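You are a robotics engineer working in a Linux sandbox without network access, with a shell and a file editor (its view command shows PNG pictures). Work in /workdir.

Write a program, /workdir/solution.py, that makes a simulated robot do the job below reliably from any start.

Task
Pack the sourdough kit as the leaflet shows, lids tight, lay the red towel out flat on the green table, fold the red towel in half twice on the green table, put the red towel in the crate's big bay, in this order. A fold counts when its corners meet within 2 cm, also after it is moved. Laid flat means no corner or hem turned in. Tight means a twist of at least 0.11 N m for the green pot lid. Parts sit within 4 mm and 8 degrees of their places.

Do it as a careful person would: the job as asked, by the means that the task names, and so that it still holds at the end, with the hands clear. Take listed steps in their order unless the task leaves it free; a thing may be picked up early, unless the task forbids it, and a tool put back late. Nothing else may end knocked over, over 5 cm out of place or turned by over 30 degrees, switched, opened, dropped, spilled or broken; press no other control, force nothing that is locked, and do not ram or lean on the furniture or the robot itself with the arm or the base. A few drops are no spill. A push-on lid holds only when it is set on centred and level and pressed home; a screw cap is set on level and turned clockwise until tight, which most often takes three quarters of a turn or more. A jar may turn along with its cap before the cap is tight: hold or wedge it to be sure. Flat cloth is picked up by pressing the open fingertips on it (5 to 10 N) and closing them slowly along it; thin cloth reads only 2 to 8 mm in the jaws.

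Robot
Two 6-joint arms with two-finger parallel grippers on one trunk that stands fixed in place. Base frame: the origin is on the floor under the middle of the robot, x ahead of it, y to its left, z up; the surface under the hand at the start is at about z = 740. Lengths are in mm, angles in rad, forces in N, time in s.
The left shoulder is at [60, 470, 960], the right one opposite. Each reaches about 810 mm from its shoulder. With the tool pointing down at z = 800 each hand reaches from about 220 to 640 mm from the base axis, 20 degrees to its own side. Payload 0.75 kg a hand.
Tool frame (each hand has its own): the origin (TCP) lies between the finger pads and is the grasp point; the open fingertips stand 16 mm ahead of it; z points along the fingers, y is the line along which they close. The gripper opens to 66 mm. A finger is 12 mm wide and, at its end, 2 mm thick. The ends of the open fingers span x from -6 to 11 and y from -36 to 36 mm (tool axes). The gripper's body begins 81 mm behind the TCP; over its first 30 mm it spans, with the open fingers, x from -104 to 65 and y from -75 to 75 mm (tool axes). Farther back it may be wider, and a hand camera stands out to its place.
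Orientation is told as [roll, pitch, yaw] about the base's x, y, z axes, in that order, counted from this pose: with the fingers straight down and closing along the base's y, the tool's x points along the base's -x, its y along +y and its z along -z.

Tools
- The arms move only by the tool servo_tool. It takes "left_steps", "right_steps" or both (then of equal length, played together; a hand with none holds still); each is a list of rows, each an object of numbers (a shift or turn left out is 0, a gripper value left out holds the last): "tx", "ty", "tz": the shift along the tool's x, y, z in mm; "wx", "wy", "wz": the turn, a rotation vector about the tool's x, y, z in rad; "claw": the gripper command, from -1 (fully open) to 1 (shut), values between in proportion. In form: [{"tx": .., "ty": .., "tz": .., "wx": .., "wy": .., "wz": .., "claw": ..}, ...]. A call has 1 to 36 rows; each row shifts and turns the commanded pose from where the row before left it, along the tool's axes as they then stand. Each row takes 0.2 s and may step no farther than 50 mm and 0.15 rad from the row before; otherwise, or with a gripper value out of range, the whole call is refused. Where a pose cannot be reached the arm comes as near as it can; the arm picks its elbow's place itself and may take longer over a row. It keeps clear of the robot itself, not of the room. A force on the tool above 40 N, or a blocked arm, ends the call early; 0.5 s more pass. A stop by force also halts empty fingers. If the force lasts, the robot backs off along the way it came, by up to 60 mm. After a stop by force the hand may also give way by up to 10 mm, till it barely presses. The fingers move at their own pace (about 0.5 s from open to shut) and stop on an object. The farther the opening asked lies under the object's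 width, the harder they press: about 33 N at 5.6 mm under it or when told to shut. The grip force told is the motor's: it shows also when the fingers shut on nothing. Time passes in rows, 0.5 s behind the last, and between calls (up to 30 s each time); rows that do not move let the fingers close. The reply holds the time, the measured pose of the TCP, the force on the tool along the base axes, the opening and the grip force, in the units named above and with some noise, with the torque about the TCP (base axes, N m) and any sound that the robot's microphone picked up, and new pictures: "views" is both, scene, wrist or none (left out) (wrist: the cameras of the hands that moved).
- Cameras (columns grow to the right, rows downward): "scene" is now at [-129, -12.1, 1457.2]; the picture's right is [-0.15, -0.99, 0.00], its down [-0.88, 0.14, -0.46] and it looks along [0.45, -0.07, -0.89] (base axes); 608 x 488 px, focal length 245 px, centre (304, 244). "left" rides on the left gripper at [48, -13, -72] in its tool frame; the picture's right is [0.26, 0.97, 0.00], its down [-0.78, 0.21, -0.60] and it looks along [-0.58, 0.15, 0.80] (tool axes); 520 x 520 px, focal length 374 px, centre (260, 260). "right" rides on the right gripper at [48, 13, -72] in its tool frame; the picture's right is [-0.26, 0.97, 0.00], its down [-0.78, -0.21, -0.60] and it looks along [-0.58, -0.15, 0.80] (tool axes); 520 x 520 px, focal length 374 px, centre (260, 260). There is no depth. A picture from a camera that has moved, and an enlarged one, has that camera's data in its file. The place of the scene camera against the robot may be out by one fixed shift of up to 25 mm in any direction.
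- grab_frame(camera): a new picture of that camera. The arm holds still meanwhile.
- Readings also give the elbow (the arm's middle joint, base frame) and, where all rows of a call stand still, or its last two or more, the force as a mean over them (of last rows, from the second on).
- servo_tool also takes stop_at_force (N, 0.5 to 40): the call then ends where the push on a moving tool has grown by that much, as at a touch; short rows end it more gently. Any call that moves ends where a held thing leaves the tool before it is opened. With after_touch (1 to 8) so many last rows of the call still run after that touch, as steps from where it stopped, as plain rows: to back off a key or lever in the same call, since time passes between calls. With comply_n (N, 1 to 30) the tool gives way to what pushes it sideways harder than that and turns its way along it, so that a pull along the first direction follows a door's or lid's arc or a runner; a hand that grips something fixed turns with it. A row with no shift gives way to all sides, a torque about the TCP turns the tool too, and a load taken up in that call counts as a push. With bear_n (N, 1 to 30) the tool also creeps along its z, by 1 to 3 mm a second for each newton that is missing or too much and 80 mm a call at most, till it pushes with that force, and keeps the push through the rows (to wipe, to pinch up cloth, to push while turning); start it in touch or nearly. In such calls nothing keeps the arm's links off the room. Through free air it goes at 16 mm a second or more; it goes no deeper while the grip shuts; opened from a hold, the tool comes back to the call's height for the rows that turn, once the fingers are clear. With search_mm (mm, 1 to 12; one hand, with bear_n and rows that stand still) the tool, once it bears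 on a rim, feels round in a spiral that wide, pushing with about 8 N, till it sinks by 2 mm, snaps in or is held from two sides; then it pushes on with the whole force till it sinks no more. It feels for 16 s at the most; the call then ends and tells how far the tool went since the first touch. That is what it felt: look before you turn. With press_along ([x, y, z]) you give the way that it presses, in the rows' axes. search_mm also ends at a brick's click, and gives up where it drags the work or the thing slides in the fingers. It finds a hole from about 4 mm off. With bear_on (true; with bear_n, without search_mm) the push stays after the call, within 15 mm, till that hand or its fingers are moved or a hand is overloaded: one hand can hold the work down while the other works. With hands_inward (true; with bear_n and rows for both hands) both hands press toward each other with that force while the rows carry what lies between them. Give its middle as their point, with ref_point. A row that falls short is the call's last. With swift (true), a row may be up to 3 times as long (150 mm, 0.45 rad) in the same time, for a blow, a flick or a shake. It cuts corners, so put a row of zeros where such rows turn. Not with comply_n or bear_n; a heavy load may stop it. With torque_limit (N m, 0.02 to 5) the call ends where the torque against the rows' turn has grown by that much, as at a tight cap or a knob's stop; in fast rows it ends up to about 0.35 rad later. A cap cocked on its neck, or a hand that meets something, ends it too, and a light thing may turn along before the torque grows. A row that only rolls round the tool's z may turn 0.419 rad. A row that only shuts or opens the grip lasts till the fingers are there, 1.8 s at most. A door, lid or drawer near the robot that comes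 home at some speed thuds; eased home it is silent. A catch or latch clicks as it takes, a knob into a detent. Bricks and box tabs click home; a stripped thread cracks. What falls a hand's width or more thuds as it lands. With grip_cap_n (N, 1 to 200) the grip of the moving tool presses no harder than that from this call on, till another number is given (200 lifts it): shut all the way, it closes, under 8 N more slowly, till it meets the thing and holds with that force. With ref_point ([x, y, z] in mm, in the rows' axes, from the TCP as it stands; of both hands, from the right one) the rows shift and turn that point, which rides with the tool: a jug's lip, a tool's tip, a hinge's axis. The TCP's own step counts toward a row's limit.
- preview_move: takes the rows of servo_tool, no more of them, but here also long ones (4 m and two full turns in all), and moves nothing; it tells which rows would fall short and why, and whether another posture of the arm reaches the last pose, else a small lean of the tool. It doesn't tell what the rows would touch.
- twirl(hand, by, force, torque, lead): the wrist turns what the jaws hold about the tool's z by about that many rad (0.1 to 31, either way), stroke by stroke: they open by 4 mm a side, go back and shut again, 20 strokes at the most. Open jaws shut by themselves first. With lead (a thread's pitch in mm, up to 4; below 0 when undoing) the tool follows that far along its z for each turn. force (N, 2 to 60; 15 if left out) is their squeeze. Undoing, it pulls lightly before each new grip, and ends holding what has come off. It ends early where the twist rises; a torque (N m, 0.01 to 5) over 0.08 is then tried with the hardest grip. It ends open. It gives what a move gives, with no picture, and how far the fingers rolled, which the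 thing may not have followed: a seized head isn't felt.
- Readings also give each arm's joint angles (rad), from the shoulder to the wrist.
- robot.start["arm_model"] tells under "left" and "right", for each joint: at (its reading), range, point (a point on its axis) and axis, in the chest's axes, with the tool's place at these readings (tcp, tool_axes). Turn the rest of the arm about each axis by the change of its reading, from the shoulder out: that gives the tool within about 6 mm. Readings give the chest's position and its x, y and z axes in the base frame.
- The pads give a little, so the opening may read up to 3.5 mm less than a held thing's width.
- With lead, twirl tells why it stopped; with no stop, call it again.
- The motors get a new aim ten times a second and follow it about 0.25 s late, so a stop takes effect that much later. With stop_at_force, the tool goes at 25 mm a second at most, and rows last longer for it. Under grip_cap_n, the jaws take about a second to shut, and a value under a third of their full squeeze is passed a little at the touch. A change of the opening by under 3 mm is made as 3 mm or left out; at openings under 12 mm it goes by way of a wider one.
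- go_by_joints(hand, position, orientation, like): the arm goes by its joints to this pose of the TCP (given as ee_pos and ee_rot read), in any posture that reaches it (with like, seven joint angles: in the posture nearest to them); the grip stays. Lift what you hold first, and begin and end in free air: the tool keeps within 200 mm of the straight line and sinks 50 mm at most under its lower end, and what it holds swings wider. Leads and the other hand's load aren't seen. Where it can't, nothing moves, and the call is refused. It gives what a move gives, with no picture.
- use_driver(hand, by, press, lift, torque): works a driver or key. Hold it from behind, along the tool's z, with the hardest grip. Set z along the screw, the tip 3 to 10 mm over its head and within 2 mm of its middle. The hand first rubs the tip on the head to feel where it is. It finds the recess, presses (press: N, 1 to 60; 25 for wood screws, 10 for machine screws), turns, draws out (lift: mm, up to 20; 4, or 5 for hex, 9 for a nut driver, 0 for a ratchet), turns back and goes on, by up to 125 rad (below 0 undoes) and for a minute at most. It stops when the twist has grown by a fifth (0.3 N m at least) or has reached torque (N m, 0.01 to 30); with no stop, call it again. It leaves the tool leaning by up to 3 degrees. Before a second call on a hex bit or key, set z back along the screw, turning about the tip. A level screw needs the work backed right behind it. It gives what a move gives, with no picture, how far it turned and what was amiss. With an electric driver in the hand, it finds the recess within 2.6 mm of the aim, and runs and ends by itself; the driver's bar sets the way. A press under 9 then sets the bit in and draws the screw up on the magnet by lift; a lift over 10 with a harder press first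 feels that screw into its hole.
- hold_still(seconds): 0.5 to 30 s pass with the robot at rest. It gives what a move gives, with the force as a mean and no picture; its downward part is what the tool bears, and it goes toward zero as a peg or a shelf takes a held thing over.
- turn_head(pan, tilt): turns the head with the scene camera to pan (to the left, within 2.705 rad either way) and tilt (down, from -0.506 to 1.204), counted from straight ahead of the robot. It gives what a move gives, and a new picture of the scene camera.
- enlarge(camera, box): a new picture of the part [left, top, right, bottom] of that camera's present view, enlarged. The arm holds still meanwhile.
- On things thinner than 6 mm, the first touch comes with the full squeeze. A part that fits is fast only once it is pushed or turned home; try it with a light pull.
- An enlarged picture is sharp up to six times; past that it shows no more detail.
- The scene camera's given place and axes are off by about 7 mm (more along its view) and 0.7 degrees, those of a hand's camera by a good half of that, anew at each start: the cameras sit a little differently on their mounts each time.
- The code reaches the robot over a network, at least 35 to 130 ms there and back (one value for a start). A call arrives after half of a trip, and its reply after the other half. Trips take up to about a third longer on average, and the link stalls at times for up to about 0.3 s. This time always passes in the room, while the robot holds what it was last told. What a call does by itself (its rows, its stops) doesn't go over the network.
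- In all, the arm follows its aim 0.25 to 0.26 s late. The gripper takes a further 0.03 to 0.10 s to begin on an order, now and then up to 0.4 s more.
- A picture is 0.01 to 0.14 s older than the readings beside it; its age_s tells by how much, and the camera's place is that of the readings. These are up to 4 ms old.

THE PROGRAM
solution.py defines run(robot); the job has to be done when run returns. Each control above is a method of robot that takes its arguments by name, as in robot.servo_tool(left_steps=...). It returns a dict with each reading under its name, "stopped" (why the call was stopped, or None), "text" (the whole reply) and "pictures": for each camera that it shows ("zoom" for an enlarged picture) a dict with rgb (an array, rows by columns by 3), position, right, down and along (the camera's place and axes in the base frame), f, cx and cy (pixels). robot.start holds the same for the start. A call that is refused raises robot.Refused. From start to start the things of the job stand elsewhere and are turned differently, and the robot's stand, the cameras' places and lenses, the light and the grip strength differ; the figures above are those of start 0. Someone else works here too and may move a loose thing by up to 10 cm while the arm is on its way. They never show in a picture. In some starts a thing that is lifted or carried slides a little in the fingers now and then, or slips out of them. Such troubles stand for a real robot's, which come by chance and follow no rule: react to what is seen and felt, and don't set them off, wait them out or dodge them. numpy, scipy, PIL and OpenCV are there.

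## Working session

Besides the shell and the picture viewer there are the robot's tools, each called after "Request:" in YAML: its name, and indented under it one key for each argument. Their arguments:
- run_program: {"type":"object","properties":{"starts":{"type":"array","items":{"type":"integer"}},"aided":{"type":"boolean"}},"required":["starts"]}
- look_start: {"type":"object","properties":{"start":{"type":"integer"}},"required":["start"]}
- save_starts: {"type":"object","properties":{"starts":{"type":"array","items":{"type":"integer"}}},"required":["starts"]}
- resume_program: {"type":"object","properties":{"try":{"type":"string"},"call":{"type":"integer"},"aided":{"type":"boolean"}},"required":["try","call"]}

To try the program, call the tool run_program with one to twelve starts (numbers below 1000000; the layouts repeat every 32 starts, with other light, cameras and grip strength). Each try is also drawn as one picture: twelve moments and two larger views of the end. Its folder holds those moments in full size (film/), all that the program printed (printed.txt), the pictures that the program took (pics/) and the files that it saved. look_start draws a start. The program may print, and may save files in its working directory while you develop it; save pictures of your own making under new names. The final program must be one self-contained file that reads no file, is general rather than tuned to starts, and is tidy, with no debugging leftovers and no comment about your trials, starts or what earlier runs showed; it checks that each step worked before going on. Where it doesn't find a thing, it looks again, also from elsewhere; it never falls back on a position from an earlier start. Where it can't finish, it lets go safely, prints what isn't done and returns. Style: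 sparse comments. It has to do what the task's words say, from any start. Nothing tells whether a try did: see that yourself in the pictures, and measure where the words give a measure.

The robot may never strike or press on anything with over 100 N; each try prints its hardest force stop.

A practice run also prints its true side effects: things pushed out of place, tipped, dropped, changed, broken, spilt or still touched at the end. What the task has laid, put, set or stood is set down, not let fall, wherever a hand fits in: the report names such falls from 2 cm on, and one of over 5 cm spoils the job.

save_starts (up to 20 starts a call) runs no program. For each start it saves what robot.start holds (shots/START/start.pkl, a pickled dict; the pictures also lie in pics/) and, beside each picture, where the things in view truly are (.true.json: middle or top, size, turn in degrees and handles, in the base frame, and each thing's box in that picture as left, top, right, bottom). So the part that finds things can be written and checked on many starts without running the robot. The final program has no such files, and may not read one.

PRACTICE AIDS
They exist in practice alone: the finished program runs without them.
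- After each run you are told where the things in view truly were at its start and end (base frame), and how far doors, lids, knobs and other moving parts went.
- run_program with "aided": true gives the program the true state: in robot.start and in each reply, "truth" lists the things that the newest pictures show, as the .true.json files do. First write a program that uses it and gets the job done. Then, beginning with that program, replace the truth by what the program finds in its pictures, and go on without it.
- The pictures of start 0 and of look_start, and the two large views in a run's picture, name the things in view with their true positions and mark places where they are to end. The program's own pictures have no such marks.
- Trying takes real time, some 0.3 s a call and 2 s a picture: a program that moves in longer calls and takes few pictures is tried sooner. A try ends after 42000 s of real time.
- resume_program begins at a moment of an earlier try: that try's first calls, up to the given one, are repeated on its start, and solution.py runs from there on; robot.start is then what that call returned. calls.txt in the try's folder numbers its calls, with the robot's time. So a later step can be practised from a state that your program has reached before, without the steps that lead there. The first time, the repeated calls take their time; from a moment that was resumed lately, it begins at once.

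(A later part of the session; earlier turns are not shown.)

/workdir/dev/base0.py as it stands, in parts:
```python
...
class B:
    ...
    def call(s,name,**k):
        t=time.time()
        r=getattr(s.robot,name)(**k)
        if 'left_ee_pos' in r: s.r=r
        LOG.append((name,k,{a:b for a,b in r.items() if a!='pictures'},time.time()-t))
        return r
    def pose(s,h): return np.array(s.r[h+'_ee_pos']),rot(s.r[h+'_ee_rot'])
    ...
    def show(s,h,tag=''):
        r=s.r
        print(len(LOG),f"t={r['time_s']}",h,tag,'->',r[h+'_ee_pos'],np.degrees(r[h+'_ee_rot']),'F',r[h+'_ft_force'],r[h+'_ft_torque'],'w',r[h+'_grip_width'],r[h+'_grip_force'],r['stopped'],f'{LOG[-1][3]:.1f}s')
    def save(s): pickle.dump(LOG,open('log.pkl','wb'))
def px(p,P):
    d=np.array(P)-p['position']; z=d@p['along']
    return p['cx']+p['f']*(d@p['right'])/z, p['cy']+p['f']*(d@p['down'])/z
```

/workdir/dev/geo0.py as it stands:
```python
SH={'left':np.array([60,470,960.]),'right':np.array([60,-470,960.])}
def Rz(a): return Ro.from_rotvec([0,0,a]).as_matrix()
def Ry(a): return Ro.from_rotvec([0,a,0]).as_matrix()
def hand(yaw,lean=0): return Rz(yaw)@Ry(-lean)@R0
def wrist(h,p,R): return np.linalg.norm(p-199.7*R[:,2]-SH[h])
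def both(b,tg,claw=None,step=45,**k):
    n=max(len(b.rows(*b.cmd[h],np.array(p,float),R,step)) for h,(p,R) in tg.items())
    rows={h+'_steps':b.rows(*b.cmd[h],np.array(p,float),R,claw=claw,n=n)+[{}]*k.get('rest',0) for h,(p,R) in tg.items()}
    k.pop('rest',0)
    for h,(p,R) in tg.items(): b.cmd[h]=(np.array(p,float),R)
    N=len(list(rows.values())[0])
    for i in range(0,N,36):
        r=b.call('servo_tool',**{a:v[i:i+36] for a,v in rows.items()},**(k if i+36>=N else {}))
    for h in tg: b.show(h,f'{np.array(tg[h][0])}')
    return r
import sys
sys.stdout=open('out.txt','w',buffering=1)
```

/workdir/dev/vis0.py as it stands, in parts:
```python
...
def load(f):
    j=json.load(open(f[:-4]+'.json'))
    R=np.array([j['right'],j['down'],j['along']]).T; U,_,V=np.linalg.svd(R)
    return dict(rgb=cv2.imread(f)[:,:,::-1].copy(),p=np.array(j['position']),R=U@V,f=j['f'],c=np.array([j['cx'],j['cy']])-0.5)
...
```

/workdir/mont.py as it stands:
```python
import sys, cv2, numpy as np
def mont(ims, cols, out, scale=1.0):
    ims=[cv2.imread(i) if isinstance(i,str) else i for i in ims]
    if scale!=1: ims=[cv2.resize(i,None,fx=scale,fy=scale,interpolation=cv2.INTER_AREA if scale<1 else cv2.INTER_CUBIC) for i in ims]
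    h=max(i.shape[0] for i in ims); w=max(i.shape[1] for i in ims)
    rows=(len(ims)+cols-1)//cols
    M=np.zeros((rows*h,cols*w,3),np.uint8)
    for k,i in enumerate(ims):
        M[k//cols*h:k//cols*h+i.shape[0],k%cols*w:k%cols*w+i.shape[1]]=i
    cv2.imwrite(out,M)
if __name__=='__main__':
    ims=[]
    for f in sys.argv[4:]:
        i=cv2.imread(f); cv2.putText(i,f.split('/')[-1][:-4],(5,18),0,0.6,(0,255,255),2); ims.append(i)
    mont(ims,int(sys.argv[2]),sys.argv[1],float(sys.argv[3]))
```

Request:
run_program:
  starts: [1,3,5,8,11,15,23,24]
  aided: true

```text
start 1: the program ran to its end; ended at 59 s after 32 calls; force stops 0; side effects: none; picture: runs/006_start1/film.png
truly, at the start (base frame, mm): sourdough kit crate middle [490.0, -236.0, 758.0], turned -83.0 degrees; starter pot middle [565.0, 334.0, 771.0], turned 120.0 degrees; flour pot middle [285.0, 454.0, 768.0], turned 164.0 degrees; seed pot middle [365.0, 254.0, 765.0], turned -178.0 degrees; salt pot middle [483.0, 188.0, 762.0], turned 87.0 degrees; round flour brush middle [568.0, 572.0, 768.0], turned -79.0 degrees; small bowl scraper middle [391.0, 368.0, 776.0], turned -114.0 degrees; green pot lid middle [267.0, 318.0, 747.0], turned -103.0 degrees; yellow pot lid middle [583.0, 444.0, 747.0], turned 42.0 degrees; purple pot lid middle [459.0, 266.0, 747.0], turned 72.0 degrees; blue pot lid middle [424.0, 461.0, 747.0], turned -175.0 degrees; red towel middle [380.0, 82.0, 759.0], its own corners [[431.0, 131.0, 741.0], [500.0, 34.0, 741.0], [301.0, 73.0, 741.0], [285.0, 195.0, 751.0]], 27% lying open; green table top [550.0, 80.0, 740.0], turned -90.0 degrees; crate's big bay top [551.0, -229.0, 745.0], turned -83.0 degrees; scraper rest middle [391.0, 368.0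, 749.0], turned -114.0 degrees; sourdough kit leaflet middle [765.0, 449.0, 873.0], turned -89.0 degrees
truly, at the end (base frame, mm): sourdough kit crate middle [490.0, -236.0, 758.0], turned -83.0 degrees; starter pot middle [565.0, 334.0, 771.0], turned 120.0 degrees; flour pot middle [285.0, 454.0, 768.0], turned 164.0 degrees; seed pot middle [365.0, 254.0, 765.0], turned -178.0 degrees; salt pot middle [483.0, 188.0, 762.0], turned 87.0 degrees; round flour brush middle [568.0, 572.0, 768.0], turned -79.0 degrees; small bowl scraper middle [391.0, 368.0, 776.0], turned -114.0 degrees; green pot lid middle [267.0, 318.0, 747.0], turned -103.0 degrees; yellow pot lid middle [583.0, 444.0, 747.0], turned 42.0 degrees; purple pot lid middle [459.0, 266.0, 747.0], turned 72.0 degrees; blue pot lid middle [424.0, 461.0, 747.0], turned -175.0 degrees; red towel middle [380.0, 82.0, 759.0], its own corners [[431.0, 131.0, 741.0], [500.0, 34.0, 741.0], [301.0, 73.0, 741.0], [285.0, 195.0, 751.0]], 27% lying open; green table top [550.0, 80.0, 740.0], turned -90.0 degrees; crate's big bay top [551.0, -229.0, 745.0], turned -83.0 degrees; scraper rest middle [391.0, 368.0, 749.0], turned -114.0 degrees; sourdough kit leaflet middle [765.0, 449.0, 873.0], turned -89.0 degrees

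start 3: the program ran to its end; ended at 53 s after 32 calls; force stops 0; side effects: none; picture: runs/006_start3/film.png
truly, at the start (base frame, mm): sourdough kit crate middle [553.0, -454.0, 758.0], turned -15.0 degrees; starter pot middle [492.0, 58.0, 771.0], turned -172.0 degrees; flour pot middle [417.0, 151.0, 768.0], turned -70.0 degrees; seed pot middle [634.0, 300.0, 765.0], turned -140.0 degrees; salt pot middle [343.0, 327.0, 762.0], turned -47.0 degrees; round flour brush middle [576.0, 410.0, 768.0], turned -9.0 degrees; small bowl scraper middle [324.0, 230.0, 776.0], turned -57.0 degrees; green pot lid middle [390.0, 41.0, 747.0], turned -91.0 degrees; yellow pot lid middle [670.0, -132.0, 747.0], turned 71.0 degrees; purple pot lid middle [652.0, 188.0, 747.0], turned -23.0 degrees; blue pot lid middle [312.0, 136.0, 747.0], turned 120.0 degrees; red towel middle [430.0, -118.0, 759.0], its own corners [[481.0, -69.0, 741.0], [550.0, -166.0, 741.0], [351.0, -127.0, 741.0], [335.0, -5.0, 751.0]], 27% lying open; green table top [600.0, -120.0, 740.0], turned -90.0 degrees; crate's big bay top [569.0, -394.0, 745.0], turned -15.0 degrees; scraper rest middle [324.0, 230.0, 749.0], turned -57.0 degrees
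truly, at the end (base frame, mm): sourdough kit crate middle [553.0, -454.0, 758.0], turned -15.0 degrees; starter pot middle [492.0, 58.0, 771.0], turned -172.0 degrees; flour pot middle [417.0, 151.0, 768.0], turned -70.0 degrees; seed pot middle [634.0, 300.0, 765.0], turned -140.0 degrees; salt pot middle [343.0, 327.0, 762.0], turned -47.0 degrees; round flour brush middle [576.0, 410.0, 768.0], turned -9.0 degrees; small bowl scraper middle [324.0, 230.0, 776.0], turned -57.0 degrees; green pot lid middle [390.0, 41.0, 747.0], turned -91.0 degrees; yellow pot lid middle [670.0, -132.0, 747.0], turned 71.0 degrees; purple pot lid middle [652.0, 188.0, 747.0], turned -23.0 degrees; blue pot lid middle [312.0, 136.0, 747.0], turned 120.0 degrees; red towel middle [430.0, -118.0, 759.0], its own corners [[481.0, -69.0, 741.0], [550.0, -166.0, 741.0], [351.0, -127.0, 741.0], [335.0, -5.0, 751.0]], 27% lying open; green table top [600.0, -120.0, 740.0], turned -90.0 degrees; crate's big bay top [569.0, -394.0, 745.0], turned -15.0 degrees; scraper rest middle [324.0, 230.0, 749.0], turned -57.0 degrees

start 5: the program ran to its end; ended at 61 s after 32 calls; force stops 0; side effects: none; picture: runs/006_start5/film.png
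truly, at the start (base frame, mm): sourdough kit crate middle [478.0, -492.0, 758.0], turned -89.0 degrees; starter pot middle [485.0, 62.0, 771.0], turned 122.0 degrees; flour pot middle [667.0, -205.0, 768.0], turned 166.0 degrees; seed pot middle [453.0, -22.0, 765.0], turned 79.0 degrees; salt pot middle [280.0, 84.0, 762.0], turned -31.0 degrees; round flour brush middle [544.0, 327.0, 768.0], turned -80.0 degrees; small bowl scraper middle [353.0, 211.0, 776.0], turned -56.0 degrees; green pot lid middle [266.0, 176.0, 747.0], turned 6.0 degrees; yellow pot lid middle [447.0, 311.0, 747.0], turned 174.0 degrees; purple pot lid middle [353.0, 354.0, 747.0], turned -138.0 degrees; blue pot lid middle [382.0, 122.0, 747.0], turned -69.0 degrees; red towel middle [356.0, -183.0, 758.0], its own corners [[409.0, -142.0, 741.0], [472.0, -243.0, 754.0], [276.0, -189.0, 741.0], [297.0, -80.0, 741.0]], 25% lying open; green table top [550.0, -170.0, 740.0], turned -90.0 degrees; crate's big bay top [540.0, -491.0, 745.0], turned -89.0 degrees; scraper rest middle [353.0, 211.0, 749.0], turned -56.0 degrees; sourdough kit leaflet middle [736.0, 170.0, 873.0], turned -82.0 degrees
truly, at the end (base frame, mm): sourdough kit crate middle [478.0, -492.0, 758.0], turned -89.0 degrees; starter pot middle [485.0, 62.0, 771.0], turned 122.0 degrees; flour pot middle [667.0, -205.0, 768.0], turned 166.0 degrees; seed pot middle [453.0, -22.0, 765.0], turned 79.0 degrees; salt pot middle [280.0, 84.0, 762.0], turned -31.0 degrees; round flour brush middle [544.0, 327.0, 768.0], turned -80.0 degrees; small bowl scraper middle [353.0, 211.0, 776.0], turned -56.0 degrees; green pot lid middle [266.0, 176.0, 747.0], turned 6.0 degrees; yellow pot lid middle [447.0, 311.0, 747.0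], turned 174.0 degrees; purple pot lid middle [353.0, 354.0, 747.0], turned -138.0 degrees; blue pot lid middle [382.0, 122.0, 747.0], turned -69.0 degrees; red towel middle [356.0, -183.0, 758.0], its own corners [[409.0, -142.0, 741.0], [472.0, -243.0, 754.0], [276.0, -189.0, 741.0], [297.0, -80.0, 741.0]], 25% lying open; green table top [550.0, -170.0, 740.0], turned -90.0 degrees; crate's big bay top [540.0, -491.0, 745.0], turned -89.0 degrees; scraper rest middle [353.0, 211.0, 749.0], turned -56.0 degrees; sourdough kit leaflet middle [736.0, 170.0, 873.0], turned -82.0 degrees

start 8: the program ran to its end; ended at 60 s after 32 calls; force stops 0; side effects: none; picture: runs/006_start8/film.png
truly, at the start (base frame, mm): sourdough kit crate middle [599.0, -342.0, 758.0], turned 177.0 degrees; starter pot middle [485.0, 340.0, 771.0], turned -82.0 degrees; flour pot middle [532.0, -10.0, 768.0], turned -88.0 degrees; seed pot middle [508.0, 231.0, 765.0], turned -36.0 degrees; salt pot middle [465.0, 74.0, 762.0], turned -63.0 degrees; round flour brush middle [553.0, 134.0, 768.0], turned -136.0 degrees; small bowl scraper middle [402.0, 276.0, 776.0], turned -67.0 degrees; green pot lid middle [271.0, 423.0, 747.0], turned 40.0 degrees; yellow pot lid middle [298.0, 165.0, 747.0], turned -15.0 degrees; purple pot lid middle [571.0, 352.0, 747.0], turned -26.0 degrees; blue pot lid middle [501.0, 445.0, 747.0], turned 120.0 degrees; red towel middle [380.0, -68.0, 759.0], its own corners [[431.0, -19.0, 741.0], [500.0, -116.0, 741.0], [301.0, -77.0, 741.0], [285.0, 45.0, 751.0]], 27% lying open; green table top [550.0, -70.0, 740.0], turned -90.0 degrees; crate's big bay top [596.0, -403.0, 745.0], turned 177.0 degrees; scraper rest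 middle [402.0, 276.0, 749.0], turned -67.0 degrees
truly, at the end (base frame, mm): sourdough kit crate middle [599.0, -342.0, 758.0], turned 177.0 degrees; starter pot middle [485.0, 340.0, 771.0], turned -82.0 degrees; flour pot middle [532.0, -10.0, 768.0], turned -88.0 degrees; seed pot middle [508.0, 231.0, 765.0], turned -36.0 degrees; salt pot middle [465.0, 74.0, 762.0], turned -63.0 degrees; round flour brush middle [553.0, 134.0, 768.0], turned -136.0 degrees; small bowl scraper middle [402.0, 276.0, 776.0], turned -67.0 degrees; green pot lid middle [271.0, 423.0, 747.0], turned 40.0 degrees; yellow pot lid middle [298.0, 165.0, 747.0], turned -15.0 degrees; purple pot lid middle [571.0, 352.0, 747.0], turned -26.0 degrees; blue pot lid middle [501.0, 445.0, 747.0], turned 120.0 degrees; red towel middle [380.0, -68.0, 759.0], its own corners [[431.0, -19.0, 741.0], [500.0, -116.0, 741.0], [301.0, -77.0, 741.0], [285.0, 45.0, 751.0]], 27% lying open; green table top [550.0, -70.0, 740.0], turned -90.0 degrees; crate's big bay top [596.0, -403.0, 745.0], turned 177.0 degrees; scraper rest middle [402.0, 276.0, 749.0], turned -67.0 degrees; sourdough kit leaflet middle [786.0, 244.0, 873.0], turned -90.0 degrees

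start 11: the program ran to its end; ended at 62 s after 32 calls; force stops 0; side effects: none; picture: runs/006_start11/film.png
truly, at the start (base frame, mm): sourdough kit crate middle [723.0, -288.0, 758.0], turned -143.0 degrees; starter pot middle [570.0, 463.0, 771.0], turned -125.0 degrees; flour pot middle [460.0, 553.0, 768.0], turned 88.0 degrees; seed pot middle [589.0, 577.0, 765.0], turned 176.0 degrees; salt pot middle [582.0, 272.0, 762.0], turned 130.0 degrees; round flour brush middle [508.0, 181.0, 768.0], turned 80.0 degrees; small bowl scraper middle [498.0, 305.0, 776.0], turned -110.0 degrees; green pot lid middle [412.0, 402.0, 747.0], turned -19.0 degrees; yellow pot lid middle [363.0, 191.0, 747.0], turned 36.0 degrees; purple pot lid middle [370.0, 497.0, 747.0], turned 50.0 degrees; blue pot lid middle [367.0, 288.0, 747.0], turned 13.0 degrees; red towel middle [480.0, 32.0, 759.0], its own corners [[531.0, 81.0, 741.0], [600.0, -16.0, 741.0], [401.0, 23.0, 741.0], [385.0, 145.0, 751.0]], 27% lying open; green table top [650.0, 30.0, 740.0], turned -90.0 degrees; crate's big bay top [760.0, -338.0, 745.0], turned -143.0 degrees; scraper rest middle [498.0, 305.0, 749.0], turned -110.0 degrees; sourdough kit leaflet middle [789.0, 355.0, 873.0], turned -103.0 degrees
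truly, at the end (base frame, mm): sourdough kit crate middle [723.0, -288.0, 758.0], turned -143.0 degrees; starter pot middle [570.0, 463.0, 771.0], turned -125.0 degrees; flour pot middle [460.0, 553.0, 768.0], turned 88.0 degrees; seed pot middle [589.0, 577.0, 765.0], turned 176.0 degrees; salt pot middle [582.0, 272.0, 762.0], turned 130.0 degrees; round flour brush middle [508.0, 181.0, 768.0], turned 80.0 degrees; small bowl scraper middle [498.0, 305.0, 776.0], turned -110.0 degrees; green pot lid middle [412.0, 402.0, 747.0], turned -19.0 degrees; yellow pot lid middle [363.0, 191.0, 747.0], turned 36.0 degrees; purple pot lid middle [370.0, 497.0, 747.0], turned 50.0 degrees; blue pot lid middle [367.0, 288.0, 747.0], turned 13.0 degrees; red towel middle [480.0, 32.0, 759.0], its own corners [[531.0, 81.0, 741.0], [600.0, -16.0, 741.0], [401.0, 23.0, 741.0], [385.0, 145.0, 751.0]], 27% lying open; green table top [650.0, 30.0, 740.0], turned -90.0 degrees; crate's big bay top [760.0, -338.0, 745.0], turned -143.0 degrees; scraper rest middle [498.0, 305.0, 749.0], turned -110.0 degrees; sourdough kit leaflet middle [789.0, 355.0, 873.0], turned -103.0 degrees

start 15: the program ran to its end; ended at 56 s after 32 calls; force stops 0; side effects: none; picture: runs/006_start15/film.png
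truly, at the start (base frame, mm): sourdough kit crate middle [576.0, -568.0, 758.0], turned 106.0 degrees; starter pot middle [321.0, 129.0, 771.0], turned -33.0 degrees; flour pot middle [365.0, -48.0, 768.0], turned 156.0 degrees; seed pot middle [621.0, 119.0, 765.0], turned -23.0 degrees; salt pot middle [392.0, 35.0, 762.0], turned 79.0 degrees; round flour brush middle [624.0, 12.0, 768.0], turned -46.0 degrees; small bowl scraper middle [455.0, 130.0, 776.0], turned -101.0 degrees; green pot lid middle [349.0, 302.0, 747.0], turned 32.0 degrees; yellow pot lid middle [436.0, 274.0, 747.0], turned 78.0 degrees; purple pot lid middle [527.0, -11.0, 747.0], turned 130.0 degrees; blue pot lid middle [649.0, -114.0, 747.0], turned 165.0 degrees; red towel middle [420.0, -238.0, 757.0], its own corners [[467.0, -209.0, 741.0], [547.0, -256.0, 746.0], [344.0, -270.0, 741.0], [321.0, -144.0, 741.0]], 28% lying open; green table top [600.0, -220.0, 740.0], turned -90.0 degrees; crate's big bay top [516.0, -585.0, 745.0], turned 106.0 degrees
truly, at the end (base frame, mm): sourdough kit crate middle [576.0, -568.0, 758.0], turned 106.0 degrees; starter pot middle [321.0, 129.0, 771.0], turned -33.0 degrees; flour pot middle [365.0, -48.0, 768.0], turned 156.0 degrees; seed pot middle [621.0, 119.0, 765.0], turned -23.0 degrees; salt pot middle [392.0, 35.0, 762.0], turned 79.0 degrees; round flour brush middle [624.0, 12.0, 768.0], turned -46.0 degrees; small bowl scraper middle [455.0, 130.0, 776.0], turned -101.0 degrees; green pot lid middle [349.0, 302.0, 747.0], turned 32.0 degrees; yellow pot lid middle [436.0, 274.0, 747.0], turned 78.0 degrees; purple pot lid middle [527.0, -11.0, 747.0], turned 130.0 degrees; blue pot lid middle [649.0, -114.0, 747.0], turned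 165.0 degrees; red towel middle [420.0, -238.0, 757.0], its own corners [[467.0, -209.0, 741.0], [547.0, -256.0, 746.0], [344.0, -270.0, 741.0], [321.0, -144.0, 741.0]], 28% lying open; green table top [600.0, -220.0, 740.0], turned -90.0 degrees; crate's big bay top [516.0, -585.0, 745.0], turned 106.0 degrees; scraper rest middle [455.0, 130.0, 749.0], turned -101.0 degrees

start 23: the program ran to its end; ended at 58 s after 32 calls; force stops 0; side effects: none; picture: runs/006_start23/film.png
truly, at the start (base frame, mm): sourdough kit crate middle [525.0, -359.0, 758.0], turned -53.0 degrees; starter pot middle [595.0, 266.0, 771.0], turned 128.0 degrees; flour pot middle [504.0, 412.0, 768.0], turned 4.0 degrees; seed pot middle [534.0, 490.0, 765.0], turned -32.0 degrees; salt pot middle [538.0, 162.0, 762.0], turned -4.0 degrees; round flour brush middle [616.0, 120.0, 768.0], turned -81.0 degrees; small bowl scraper middle [478.0, 302.0, 776.0], turned -93.0 degrees; green pot lid middle [344.0, 444.0, 747.0], turned 95.0 degrees; yellow pot lid middle [396.0, 114.0, 747.0], turned 91.0 degrees; purple pot lid middle [433.0, 449.0, 747.0], turned 112.0 degrees; blue pot lid middle [324.0, 135.0, 747.0], turned -18.0 degrees; red towel middle [473.0, 12.0, 759.0], its own corners [[527.0, 66.0, 741.0], [595.0, -30.0, 744.0], [402.0, -1.0, 741.0], [389.0, 127.0, 760.0]], 27% lying open; green table top [600.0, -20.0, 740.0], turned -90.0 degrees; crate's big bay top [575.0, -321.0, 745.0], turned -53.0 degrees; scraper rest middle [478.0, 302.0, 749.0], turned -93.0 degrees
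truly, at the end (base frame, mm): sourdough kit crate middle [525.0, -359.0, 758.0], turned -53.0 degrees; starter pot middle [595.0, 266.0, 771.0], turned 128.0 degrees; flour pot middle [504.0, 412.0, 768.0], turned 4.0 degrees; seed pot middle [534.0, 490.0, 765.0], turned -32.0 degrees; salt pot middle [538.0, 162.0, 762.0], turned -4.0 degrees; round flour brush middle [616.0, 120.0, 768.0], turned -81.0 degrees; small bowl scraper middle [478.0, 302.0, 776.0], turned -93.0 degrees; green pot lid middle [344.0, 444.0, 747.0], turned 95.0 degrees; yellow pot lid middle [396.0, 114.0, 747.0], turned 91.0 degrees; purple pot lid middle [433.0, 449.0, 747.0], turned 112.0 degrees; blue pot lid middle [324.0, 135.0, 747.0], turned -18.0 degrees; red towel middle [473.0, 12.0, 759.0], its own corners [[527.0, 66.0, 741.0], [595.0, -30.0, 744.0], [402.0, -1.0, 741.0], [389.0, 127.0, 760.0]], 27% lying open; green table top [600.0, -20.0, 740.0], turned -90.0 degrees; crate's big bay top [575.0, -321.0, 745.0], turned -53.0 degrees; scraper rest middle [478.0, 302.0, 749.0], turned -93.0 degrees

start 24: the program ran to its end; ended at 62 s after 32 calls; force stops 0; side effects: none; picture: runs/006_start24/film.png
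truly, at the start (base frame, mm): sourdough kit crate middle [583.0, -329.0, 758.0], turned -77.0 degrees; starter pot middle [635.0, 429.0, 771.0], turned 6.0 degrees; flour pot middle [442.0, 267.0, 768.0], turned -20.0 degrees; seed pot middle [557.0, 608.0, 765.0], turned -48.0 degrees; salt pot middle [660.0, 233.0, 762.0], turned 145.0 degrees; round flour brush middle [335.0, 227.0, 768.0], turned -151.0 degrees; small bowl scraper middle [409.0, 360.0, 776.0], turned -108.0 degrees; green pot lid middle [370.0, 484.0, 747.0], turned 160.0 degrees; yellow pot lid middle [547.0, 422.0, 747.0], turned 76.0 degrees; purple pot lid middle [665.0, 522.0, 747.0], turned -2.0 degrees; blue pot lid middle [513.0, 318.0, 747.0], turned -115.0 degrees; red towel middle [457.0, 50.0, 759.0], its own corners [[503.0, 94.0, 741.0], [580.0, 6.0, 756.0], [388.0, 29.0, 741.0], [386.0, 153.0, 742.0]], 26% lying open; green table top [600.0, 80.0, 740.0], turned -90.0 degrees; crate's big bay top [643.0, -315.0, 745.0], turned -77.0 degrees; scraper rest middle [409.0, 360.0, 749.0], turned -108.0 degrees
truly, at the end (base frame, mm): sourdough kit crate middle [583.0, -329.0, 758.0], turned -77.0 degrees; starter pot middle [635.0, 429.0, 771.0], turned 6.0 degrees; flour pot middle [442.0, 267.0, 768.0], turned -20.0 degrees; seed pot middle [557.0, 608.0, 765.0], turned -48.0 degrees; salt pot middle [660.0, 233.0, 762.0], turned 145.0 degrees; round flour brush middle [335.0, 227.0, 768.0], turned -151.0 degrees; small bowl scraper middle [409.0, 360.0, 776.0], turned -108.0 degrees; green pot lid middle [370.0, 484.0, 747.0], turned 160.0 degrees; yellow pot lid middle [547.0, 422.0, 747.0], turned 76.0 degrees; purple pot lid middle [665.0, 522.0, 747.0], turned -2.0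 degrees; blue pot lid middle [513.0, 318.0, 747.0], turned -115.0 degrees; red towel middle [457.0, 50.0, 759.0], its own corners [[503.0, 94.0, 741.0], [580.0, 6.0, 756.0], [388.0, 29.0, 741.0], [386.0, 153.0, 742.0]], 26% lying open; green table top [600.0, 80.0, 740.0], turned -90.0 degrees; crate's big bay top [643.0, -315.0, 745.0], turned -77.0 degrees; scraper rest middle [409.0, 360.0, 749.0], turned -108.0 degrees; sourdough kit leaflet middle [825.0, 445.0, 873.0], turned -88.0 degrees
```

```bash
cd /workdir; for d in $(ls -d runs/006*); do python3 -c "
import pickle;L=pickle.load(open('$d/log.pkl','rb'));print(sum(l[3] for l in L),L[-1][2]['time_s'])"; done; python3 mont.py v/a.png 3 1 $(ls runs/006_start3/pics/*zoom.png | head -3)  $(ls runs/006_start15/pics/*zoom.png | head -3) $(ls runs/006_start24/pics/*zoom.png | head -3)
```

```text
57.14813494682312 58.7
58.30381512641907 62.4
54.71851420402527 56.1
56.01284670829773 58.2
60.23893857002258 61.5
52.625197410583496 53.2
60.70720839500427 61.0
60.74530577659607 60.1
```

View /workdir/v/a.png

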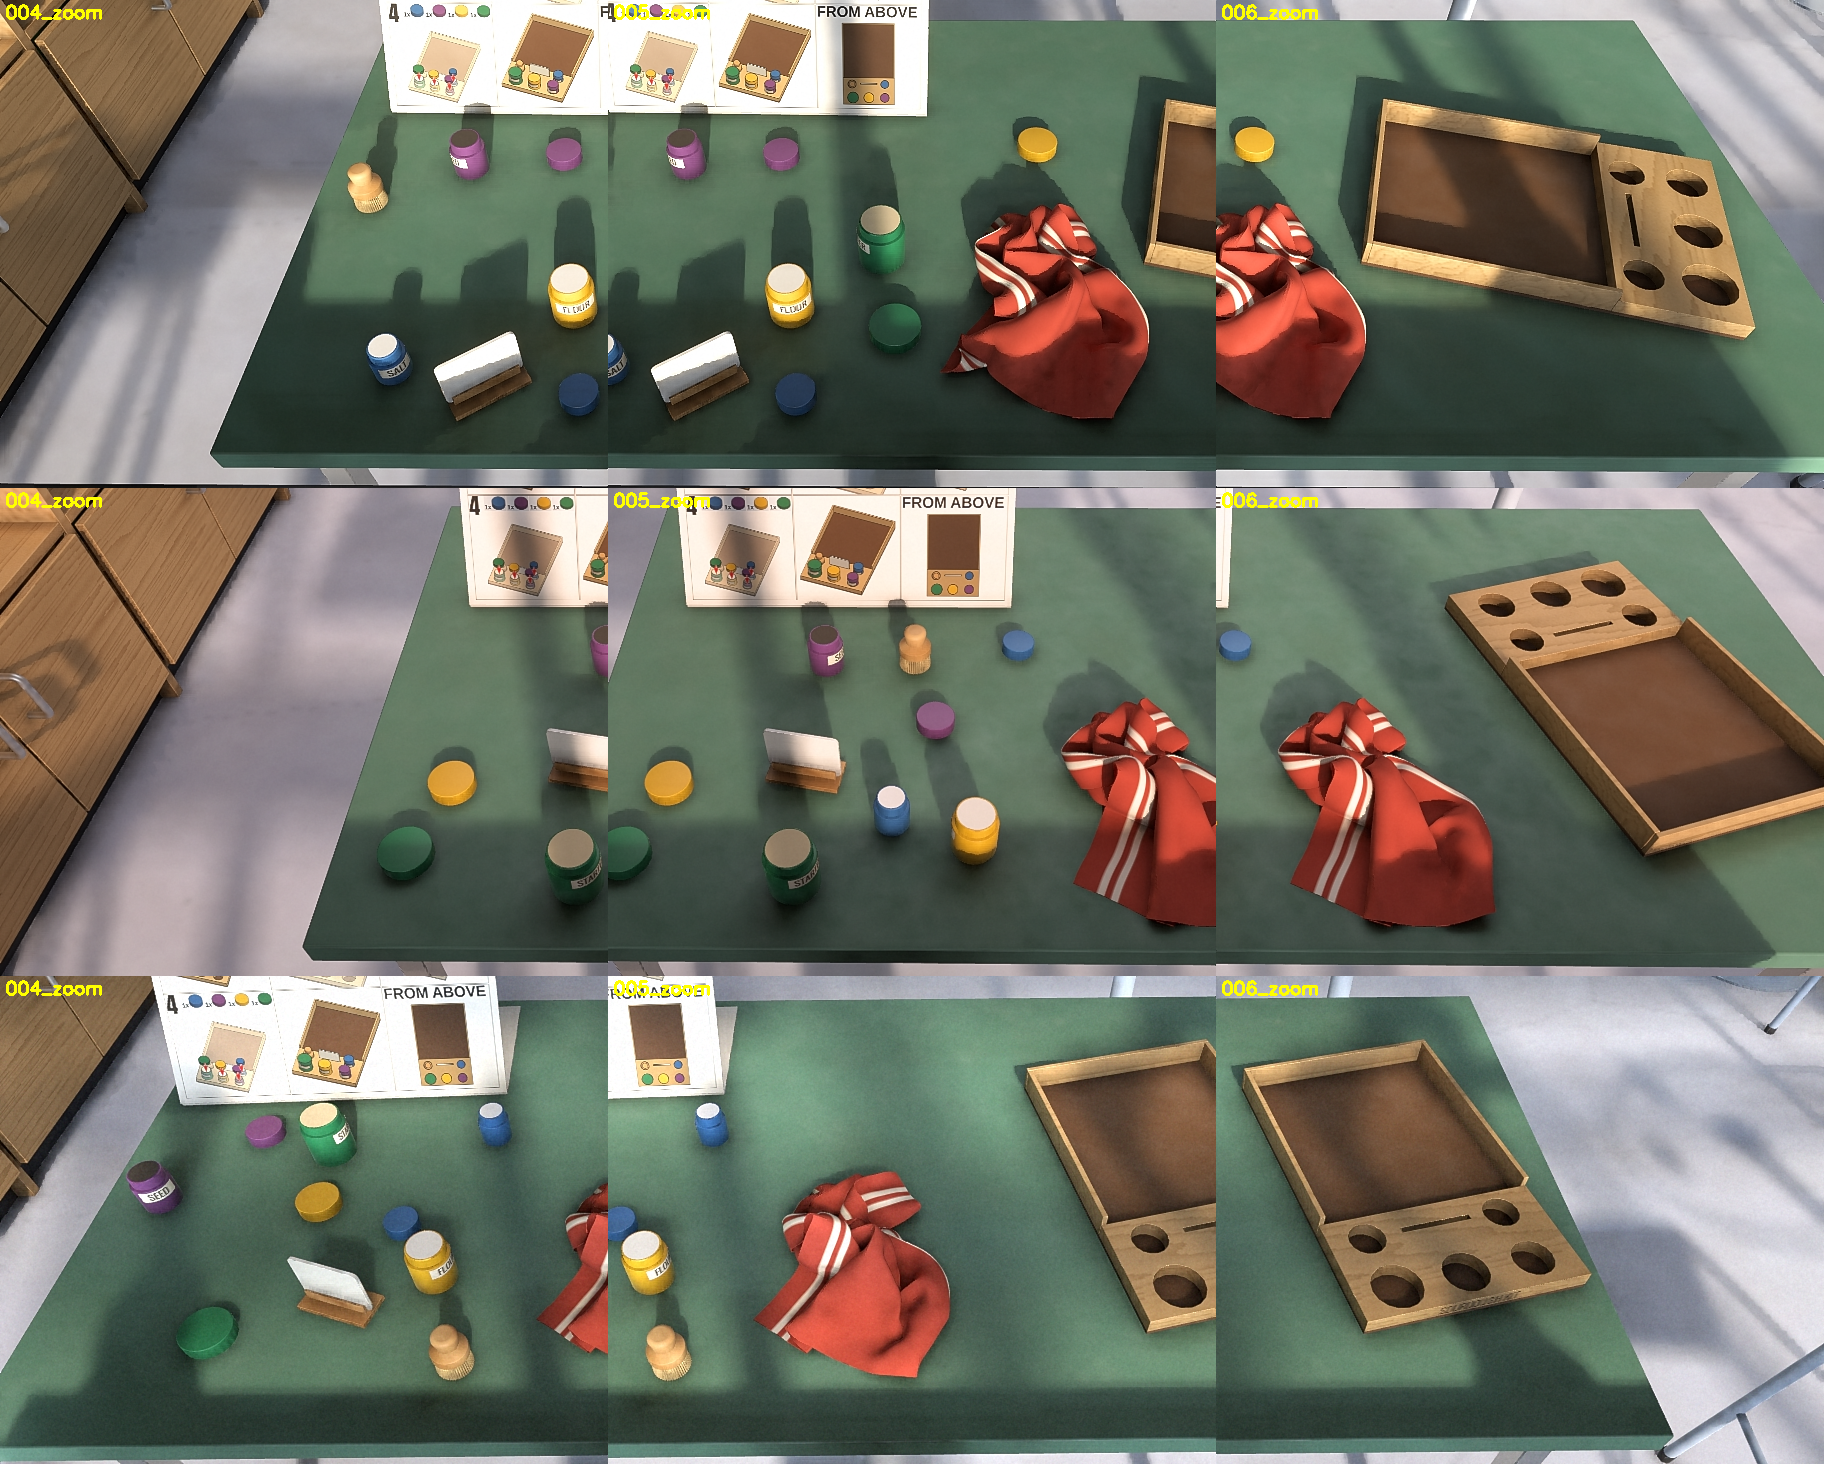

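```bash
cd /workdir; cat dev/base0.py dev/geo0.py > solution.py; cat >> solution.py <<'E'
def run(robot):
    b=B(robot)
    both(b,{'left':([300,600,1000],hand(0)),'right':([300,-600,1000],hand(0))})
    r=b.call('turn_head',pan=0,tilt=0.85); p=r['pictures']['scene']
    def TT(): return {t['name']:t for t in b.r['truth']}
    T=TT()
    def zoom(P,w):
        u,v=px(p,P); k=w/2*p['f']/((np.array(P)-p['position'])@p['along']); k=max(k,50)
        u=np.clip(u,k,608-k)
        b.call('enlarge',camera='scene',box=[float(u-k),float(v-.8*k),float(u+k),float(v+.8*k)])
    c=np.array(T['sourdough kit crate']['centre']); a=np.radians(T['sourdough kit crate']['yaw'])
    if c[0]==533:
        e=np.array([-np.sin(a),np.cos(a),0]); P=c+165*e
        both(b,{'right':([*P[:2],860],hand(0))},claw=1)
        both(b,{'right':([*P[:2],778],hand(0))},step=15,views='wrist')
        for i in range(9):
            P=P+10*e
            both(b,{'right':([*P[:2],778],hand(0))},step=5); print(TT().get('sourdough kit crate'))
        both(b,{'right':([*(P-15*e)[:2],900],hand(0))},views='scene')
    else:
        w=T['red towel']; P=np.array(w['own_corners'][1])+[-18,12,0]
        zoom(w['centre'],400)
        R=hand(0.7,0.3)
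        both(b,{'right':([*P[:2],860],R)},claw=-0.3,views='wrist',rest=1)
        both(b,{'right':([*P[:2],775],R)},step=15,views='wrist',rest=1)
        r=b.call('servo_tool',right_steps=[{}]*10,bear_n=7,views='wrist'); b.show('right','bear'); print(r['text'])
        r=b.call('servo_tool',right_steps=[{'claw':float(x)} for x in np.linspace(-0.3,1,8)]+[{}],bear_n=7,views='wrist'); b.show('right','pinch')
        zoom(P,250)
        b.cmd['right']=b.pose('right')
        for Q in ([*P[:2],830],[450,-60,950],[380,-100,1100],[330,-150,1150]):
            both(b,{'right':(Q,R)},step=25,views='both'); print(TT().get('red towel'))
        R=hand(0.9,1.4)
        for Q in ([420,-30,1200],[420,-30,1280],[420,-30,1350]):
            both(b,{'right':(Q,R)},step=25,views='both',rest=5); print(TT().get('red towel'))
        both(b,{'right':([420,-30,1000],R)},step=25); print(TT().get('red towel'))
        both(b,{'right':([420,-100,820],hand(0.7,0.3))},step=25,views='both'); print(TT().get('red towel'))
        b.call('servo_tool',right_steps=[{'claw':-1}])
        both(b,{'right':([300,-600,1000],hand(0))}); zoom(w['centre'],500)
    b.save()
E
```

```text
(no output)
```

Request:
run_program:
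  starts: [14,17]
  aided: true

```text
start 14: the program ran to its end; ended at 20 s after 14 calls; force stops 0; side effects: none; picture: runs/007_start14/film.png
truly, at the start (base frame, mm): sourdough kit crate middle [533.0, -249.0, 758.0], turned 106.0 degrees; starter pot middle [410.0, 528.0, 771.0], turned -30.0 degrees; flour pot middle [666.0, 341.0, 768.0], turned -68.0 degrees; seed pot middle [610.0, 205.0, 765.0], turned -128.0 degrees; salt pot middle [410.0, 261.0, 762.0], turned -25.0 degrees; round flour brush middle [473.0, 168.0, 768.0], turned -22.0 degrees; small bowl scraper middle [498.0, 427.0, 776.0], turned -117.0 degrees; green pot lid middle [407.0, 407.0, 747.0], turned -116.0 degrees; yellow pot lid middle [573.0, 306.0, 747.0], turned -132.0 degrees; purple pot lid middle [506.0, 518.0, 747.0], turned -146.0 degrees; blue pot lid middle [336.0, 192.0, 747.0], turned 119.0 degrees; red towel middle [431.0, 15.0, 759.0], its own corners [[496.0, 45.0, 741.0], [542.0, -48.0, 754.0], [368.0, 11.0, 741.0], [378.0, 126.0, 741.0]], 26% lying open; green table top [600.0, 30.0, 740.0], turned -90.0 degrees; crate's big bay top [473.0, -267.0, 745.0], turned 106.0 degrees; scraper rest middle [498.0, 427.0, 749.0], turned -117.0 degrees
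truly, at the end (base frame, mm): sourdough kit crate middle [471.0, -267.0, 758.0], turned 106.0 degrees; starter pot middle [410.0, 528.0, 771.0], turned -30.0 degrees; flour pot middle [666.0, 341.0, 768.0], turned -68.0 degrees; seed pot middle [610.0, 205.0, 765.0], turned -128.0 degrees; salt pot middle [410.0, 261.0, 762.0], turned -25.0 degrees; round flour brush middle [473.0, 168.0, 768.0], turned -22.0 degrees; small bowl scraper middle [498.0, 427.0, 776.0], turned -117.0 degrees; green pot lid middle [407.0, 407.0, 747.0], turned -116.0 degrees; yellow pot lid middle [573.0, 306.0, 747.0], turned -132.0 degrees; purple pot lid middle [506.0, 518.0, 747.0], turned -146.0 degrees; blue pot lid middle [336.0, 192.0, 747.0], turned 119.0 degrees; red towel middle [431.0, 15.0, 759.0], its own corners [[496.0, 45.0, 741.0], [542.0, -48.0, 754.0], [368.0, 11.0, 741.0], [378.0, 126.0, 741.0]], 26% lying open; green table top [600.0, 30.0, 740.0], turned -90.0 degrees; crate's big bay top [411.0, -284.0, 745.0], turned 106.0 degrees; scraper rest middle [498.0, 427.0, 749.0], turned -117.0 degrees

start 17: the program ran to its end; ended at 45 s after 20 calls; force stops 0; side effects: none; picture: runs/007_start17/film.png
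truly, at the start (base frame, mm): sourdough kit crate middle [538.0, -290.0, 758.0], turned -88.0 degrees; starter pot middle [318.0, 254.0, 771.0], turned 114.0 degrees; flour pot middle [637.0, 368.0, 768.0], turned 13.0 degrees; seed pot middle [595.0, 39.0, 765.0], turned 173.0 degrees; salt pot middle [571.0, 286.0, 762.0], turned 51.0 degrees; round flour brush middle [351.0, 125.0, 768.0], turned -95.0 degrees; small bowl scraper middle [474.0, 306.0, 776.0], turned -65.0 degrees; green pot lid middle [402.0, 438.0, 747.0], turned 161.0 degrees; yellow pot lid middle [607.0, 142.0, 747.0], turned -109.0 degrees; purple pot lid middle [499.0, 463.0, 747.0], turned -120.0 degrees; blue pot lid middle [499.0, 392.0, 747.0], turned -79.0 degrees; red towel middle [430.0, -18.0, 759.0], its own corners [[481.0, 31.0, 741.0], [550.0, -66.0, 741.0], [351.0, -27.0, 741.0], [335.0, 95.0, 751.0]], 27% lying open; green table top [600.0, -20.0, 740.0], turned -90.0 degrees; crate's big bay top [600.0, -288.0, 745.0], turned -88.0 degrees; scraper rest middle [474.0, 306.0, 749.0], turned -65.0 degrees
truly, at the end (base frame, mm): sourdough kit crate middle [538.0, -290.0, 758.0], turned -88.0 degrees; starter pot middle [318.0, 254.0, 771.0], turned 114.0 degrees; flour pot middle [637.0, 368.0, 768.0], turned 13.0 degrees; seed pot middle [595.0, 39.0, 765.0], turned 173.0 degrees; salt pot middle [571.0, 286.0, 762.0], turned 51.0 degrees; round flour brush middle [351.0, 125.0, 768.0], turned -95.0 degrees; small bowl scraper middle [474.0, 306.0, 776.0], turned -65.0 degrees; green pot lid middle [402.0, 438.0, 747.0], turned 161.0 degrees; yellow pot lid middle [607.0, 142.0, 747.0], turned -109.0 degrees; purple pot lid middle [499.0, 463.0, 747.0], turned -120.0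 degrees; blue pot lid middle [499.0, 392.0, 747.0], turned -79.0 degrees; red towel middle [441.0, 2.0, 763.0], its own corners [[440.0, 91.0, 741.0], [402.0, 134.0, 741.0], [466.0, 42.0, 741.0], [443.0, -46.0, 741.0]], 17% lying open; green table top [600.0, -20.0, 740.0], turned -90.0 degrees; crate's big bay top [600.0, -288.0, 745.0], turned -88.0 degrees; scraper rest middle [474.0, 306.0, 749.0], turned -65.0 degrees
```

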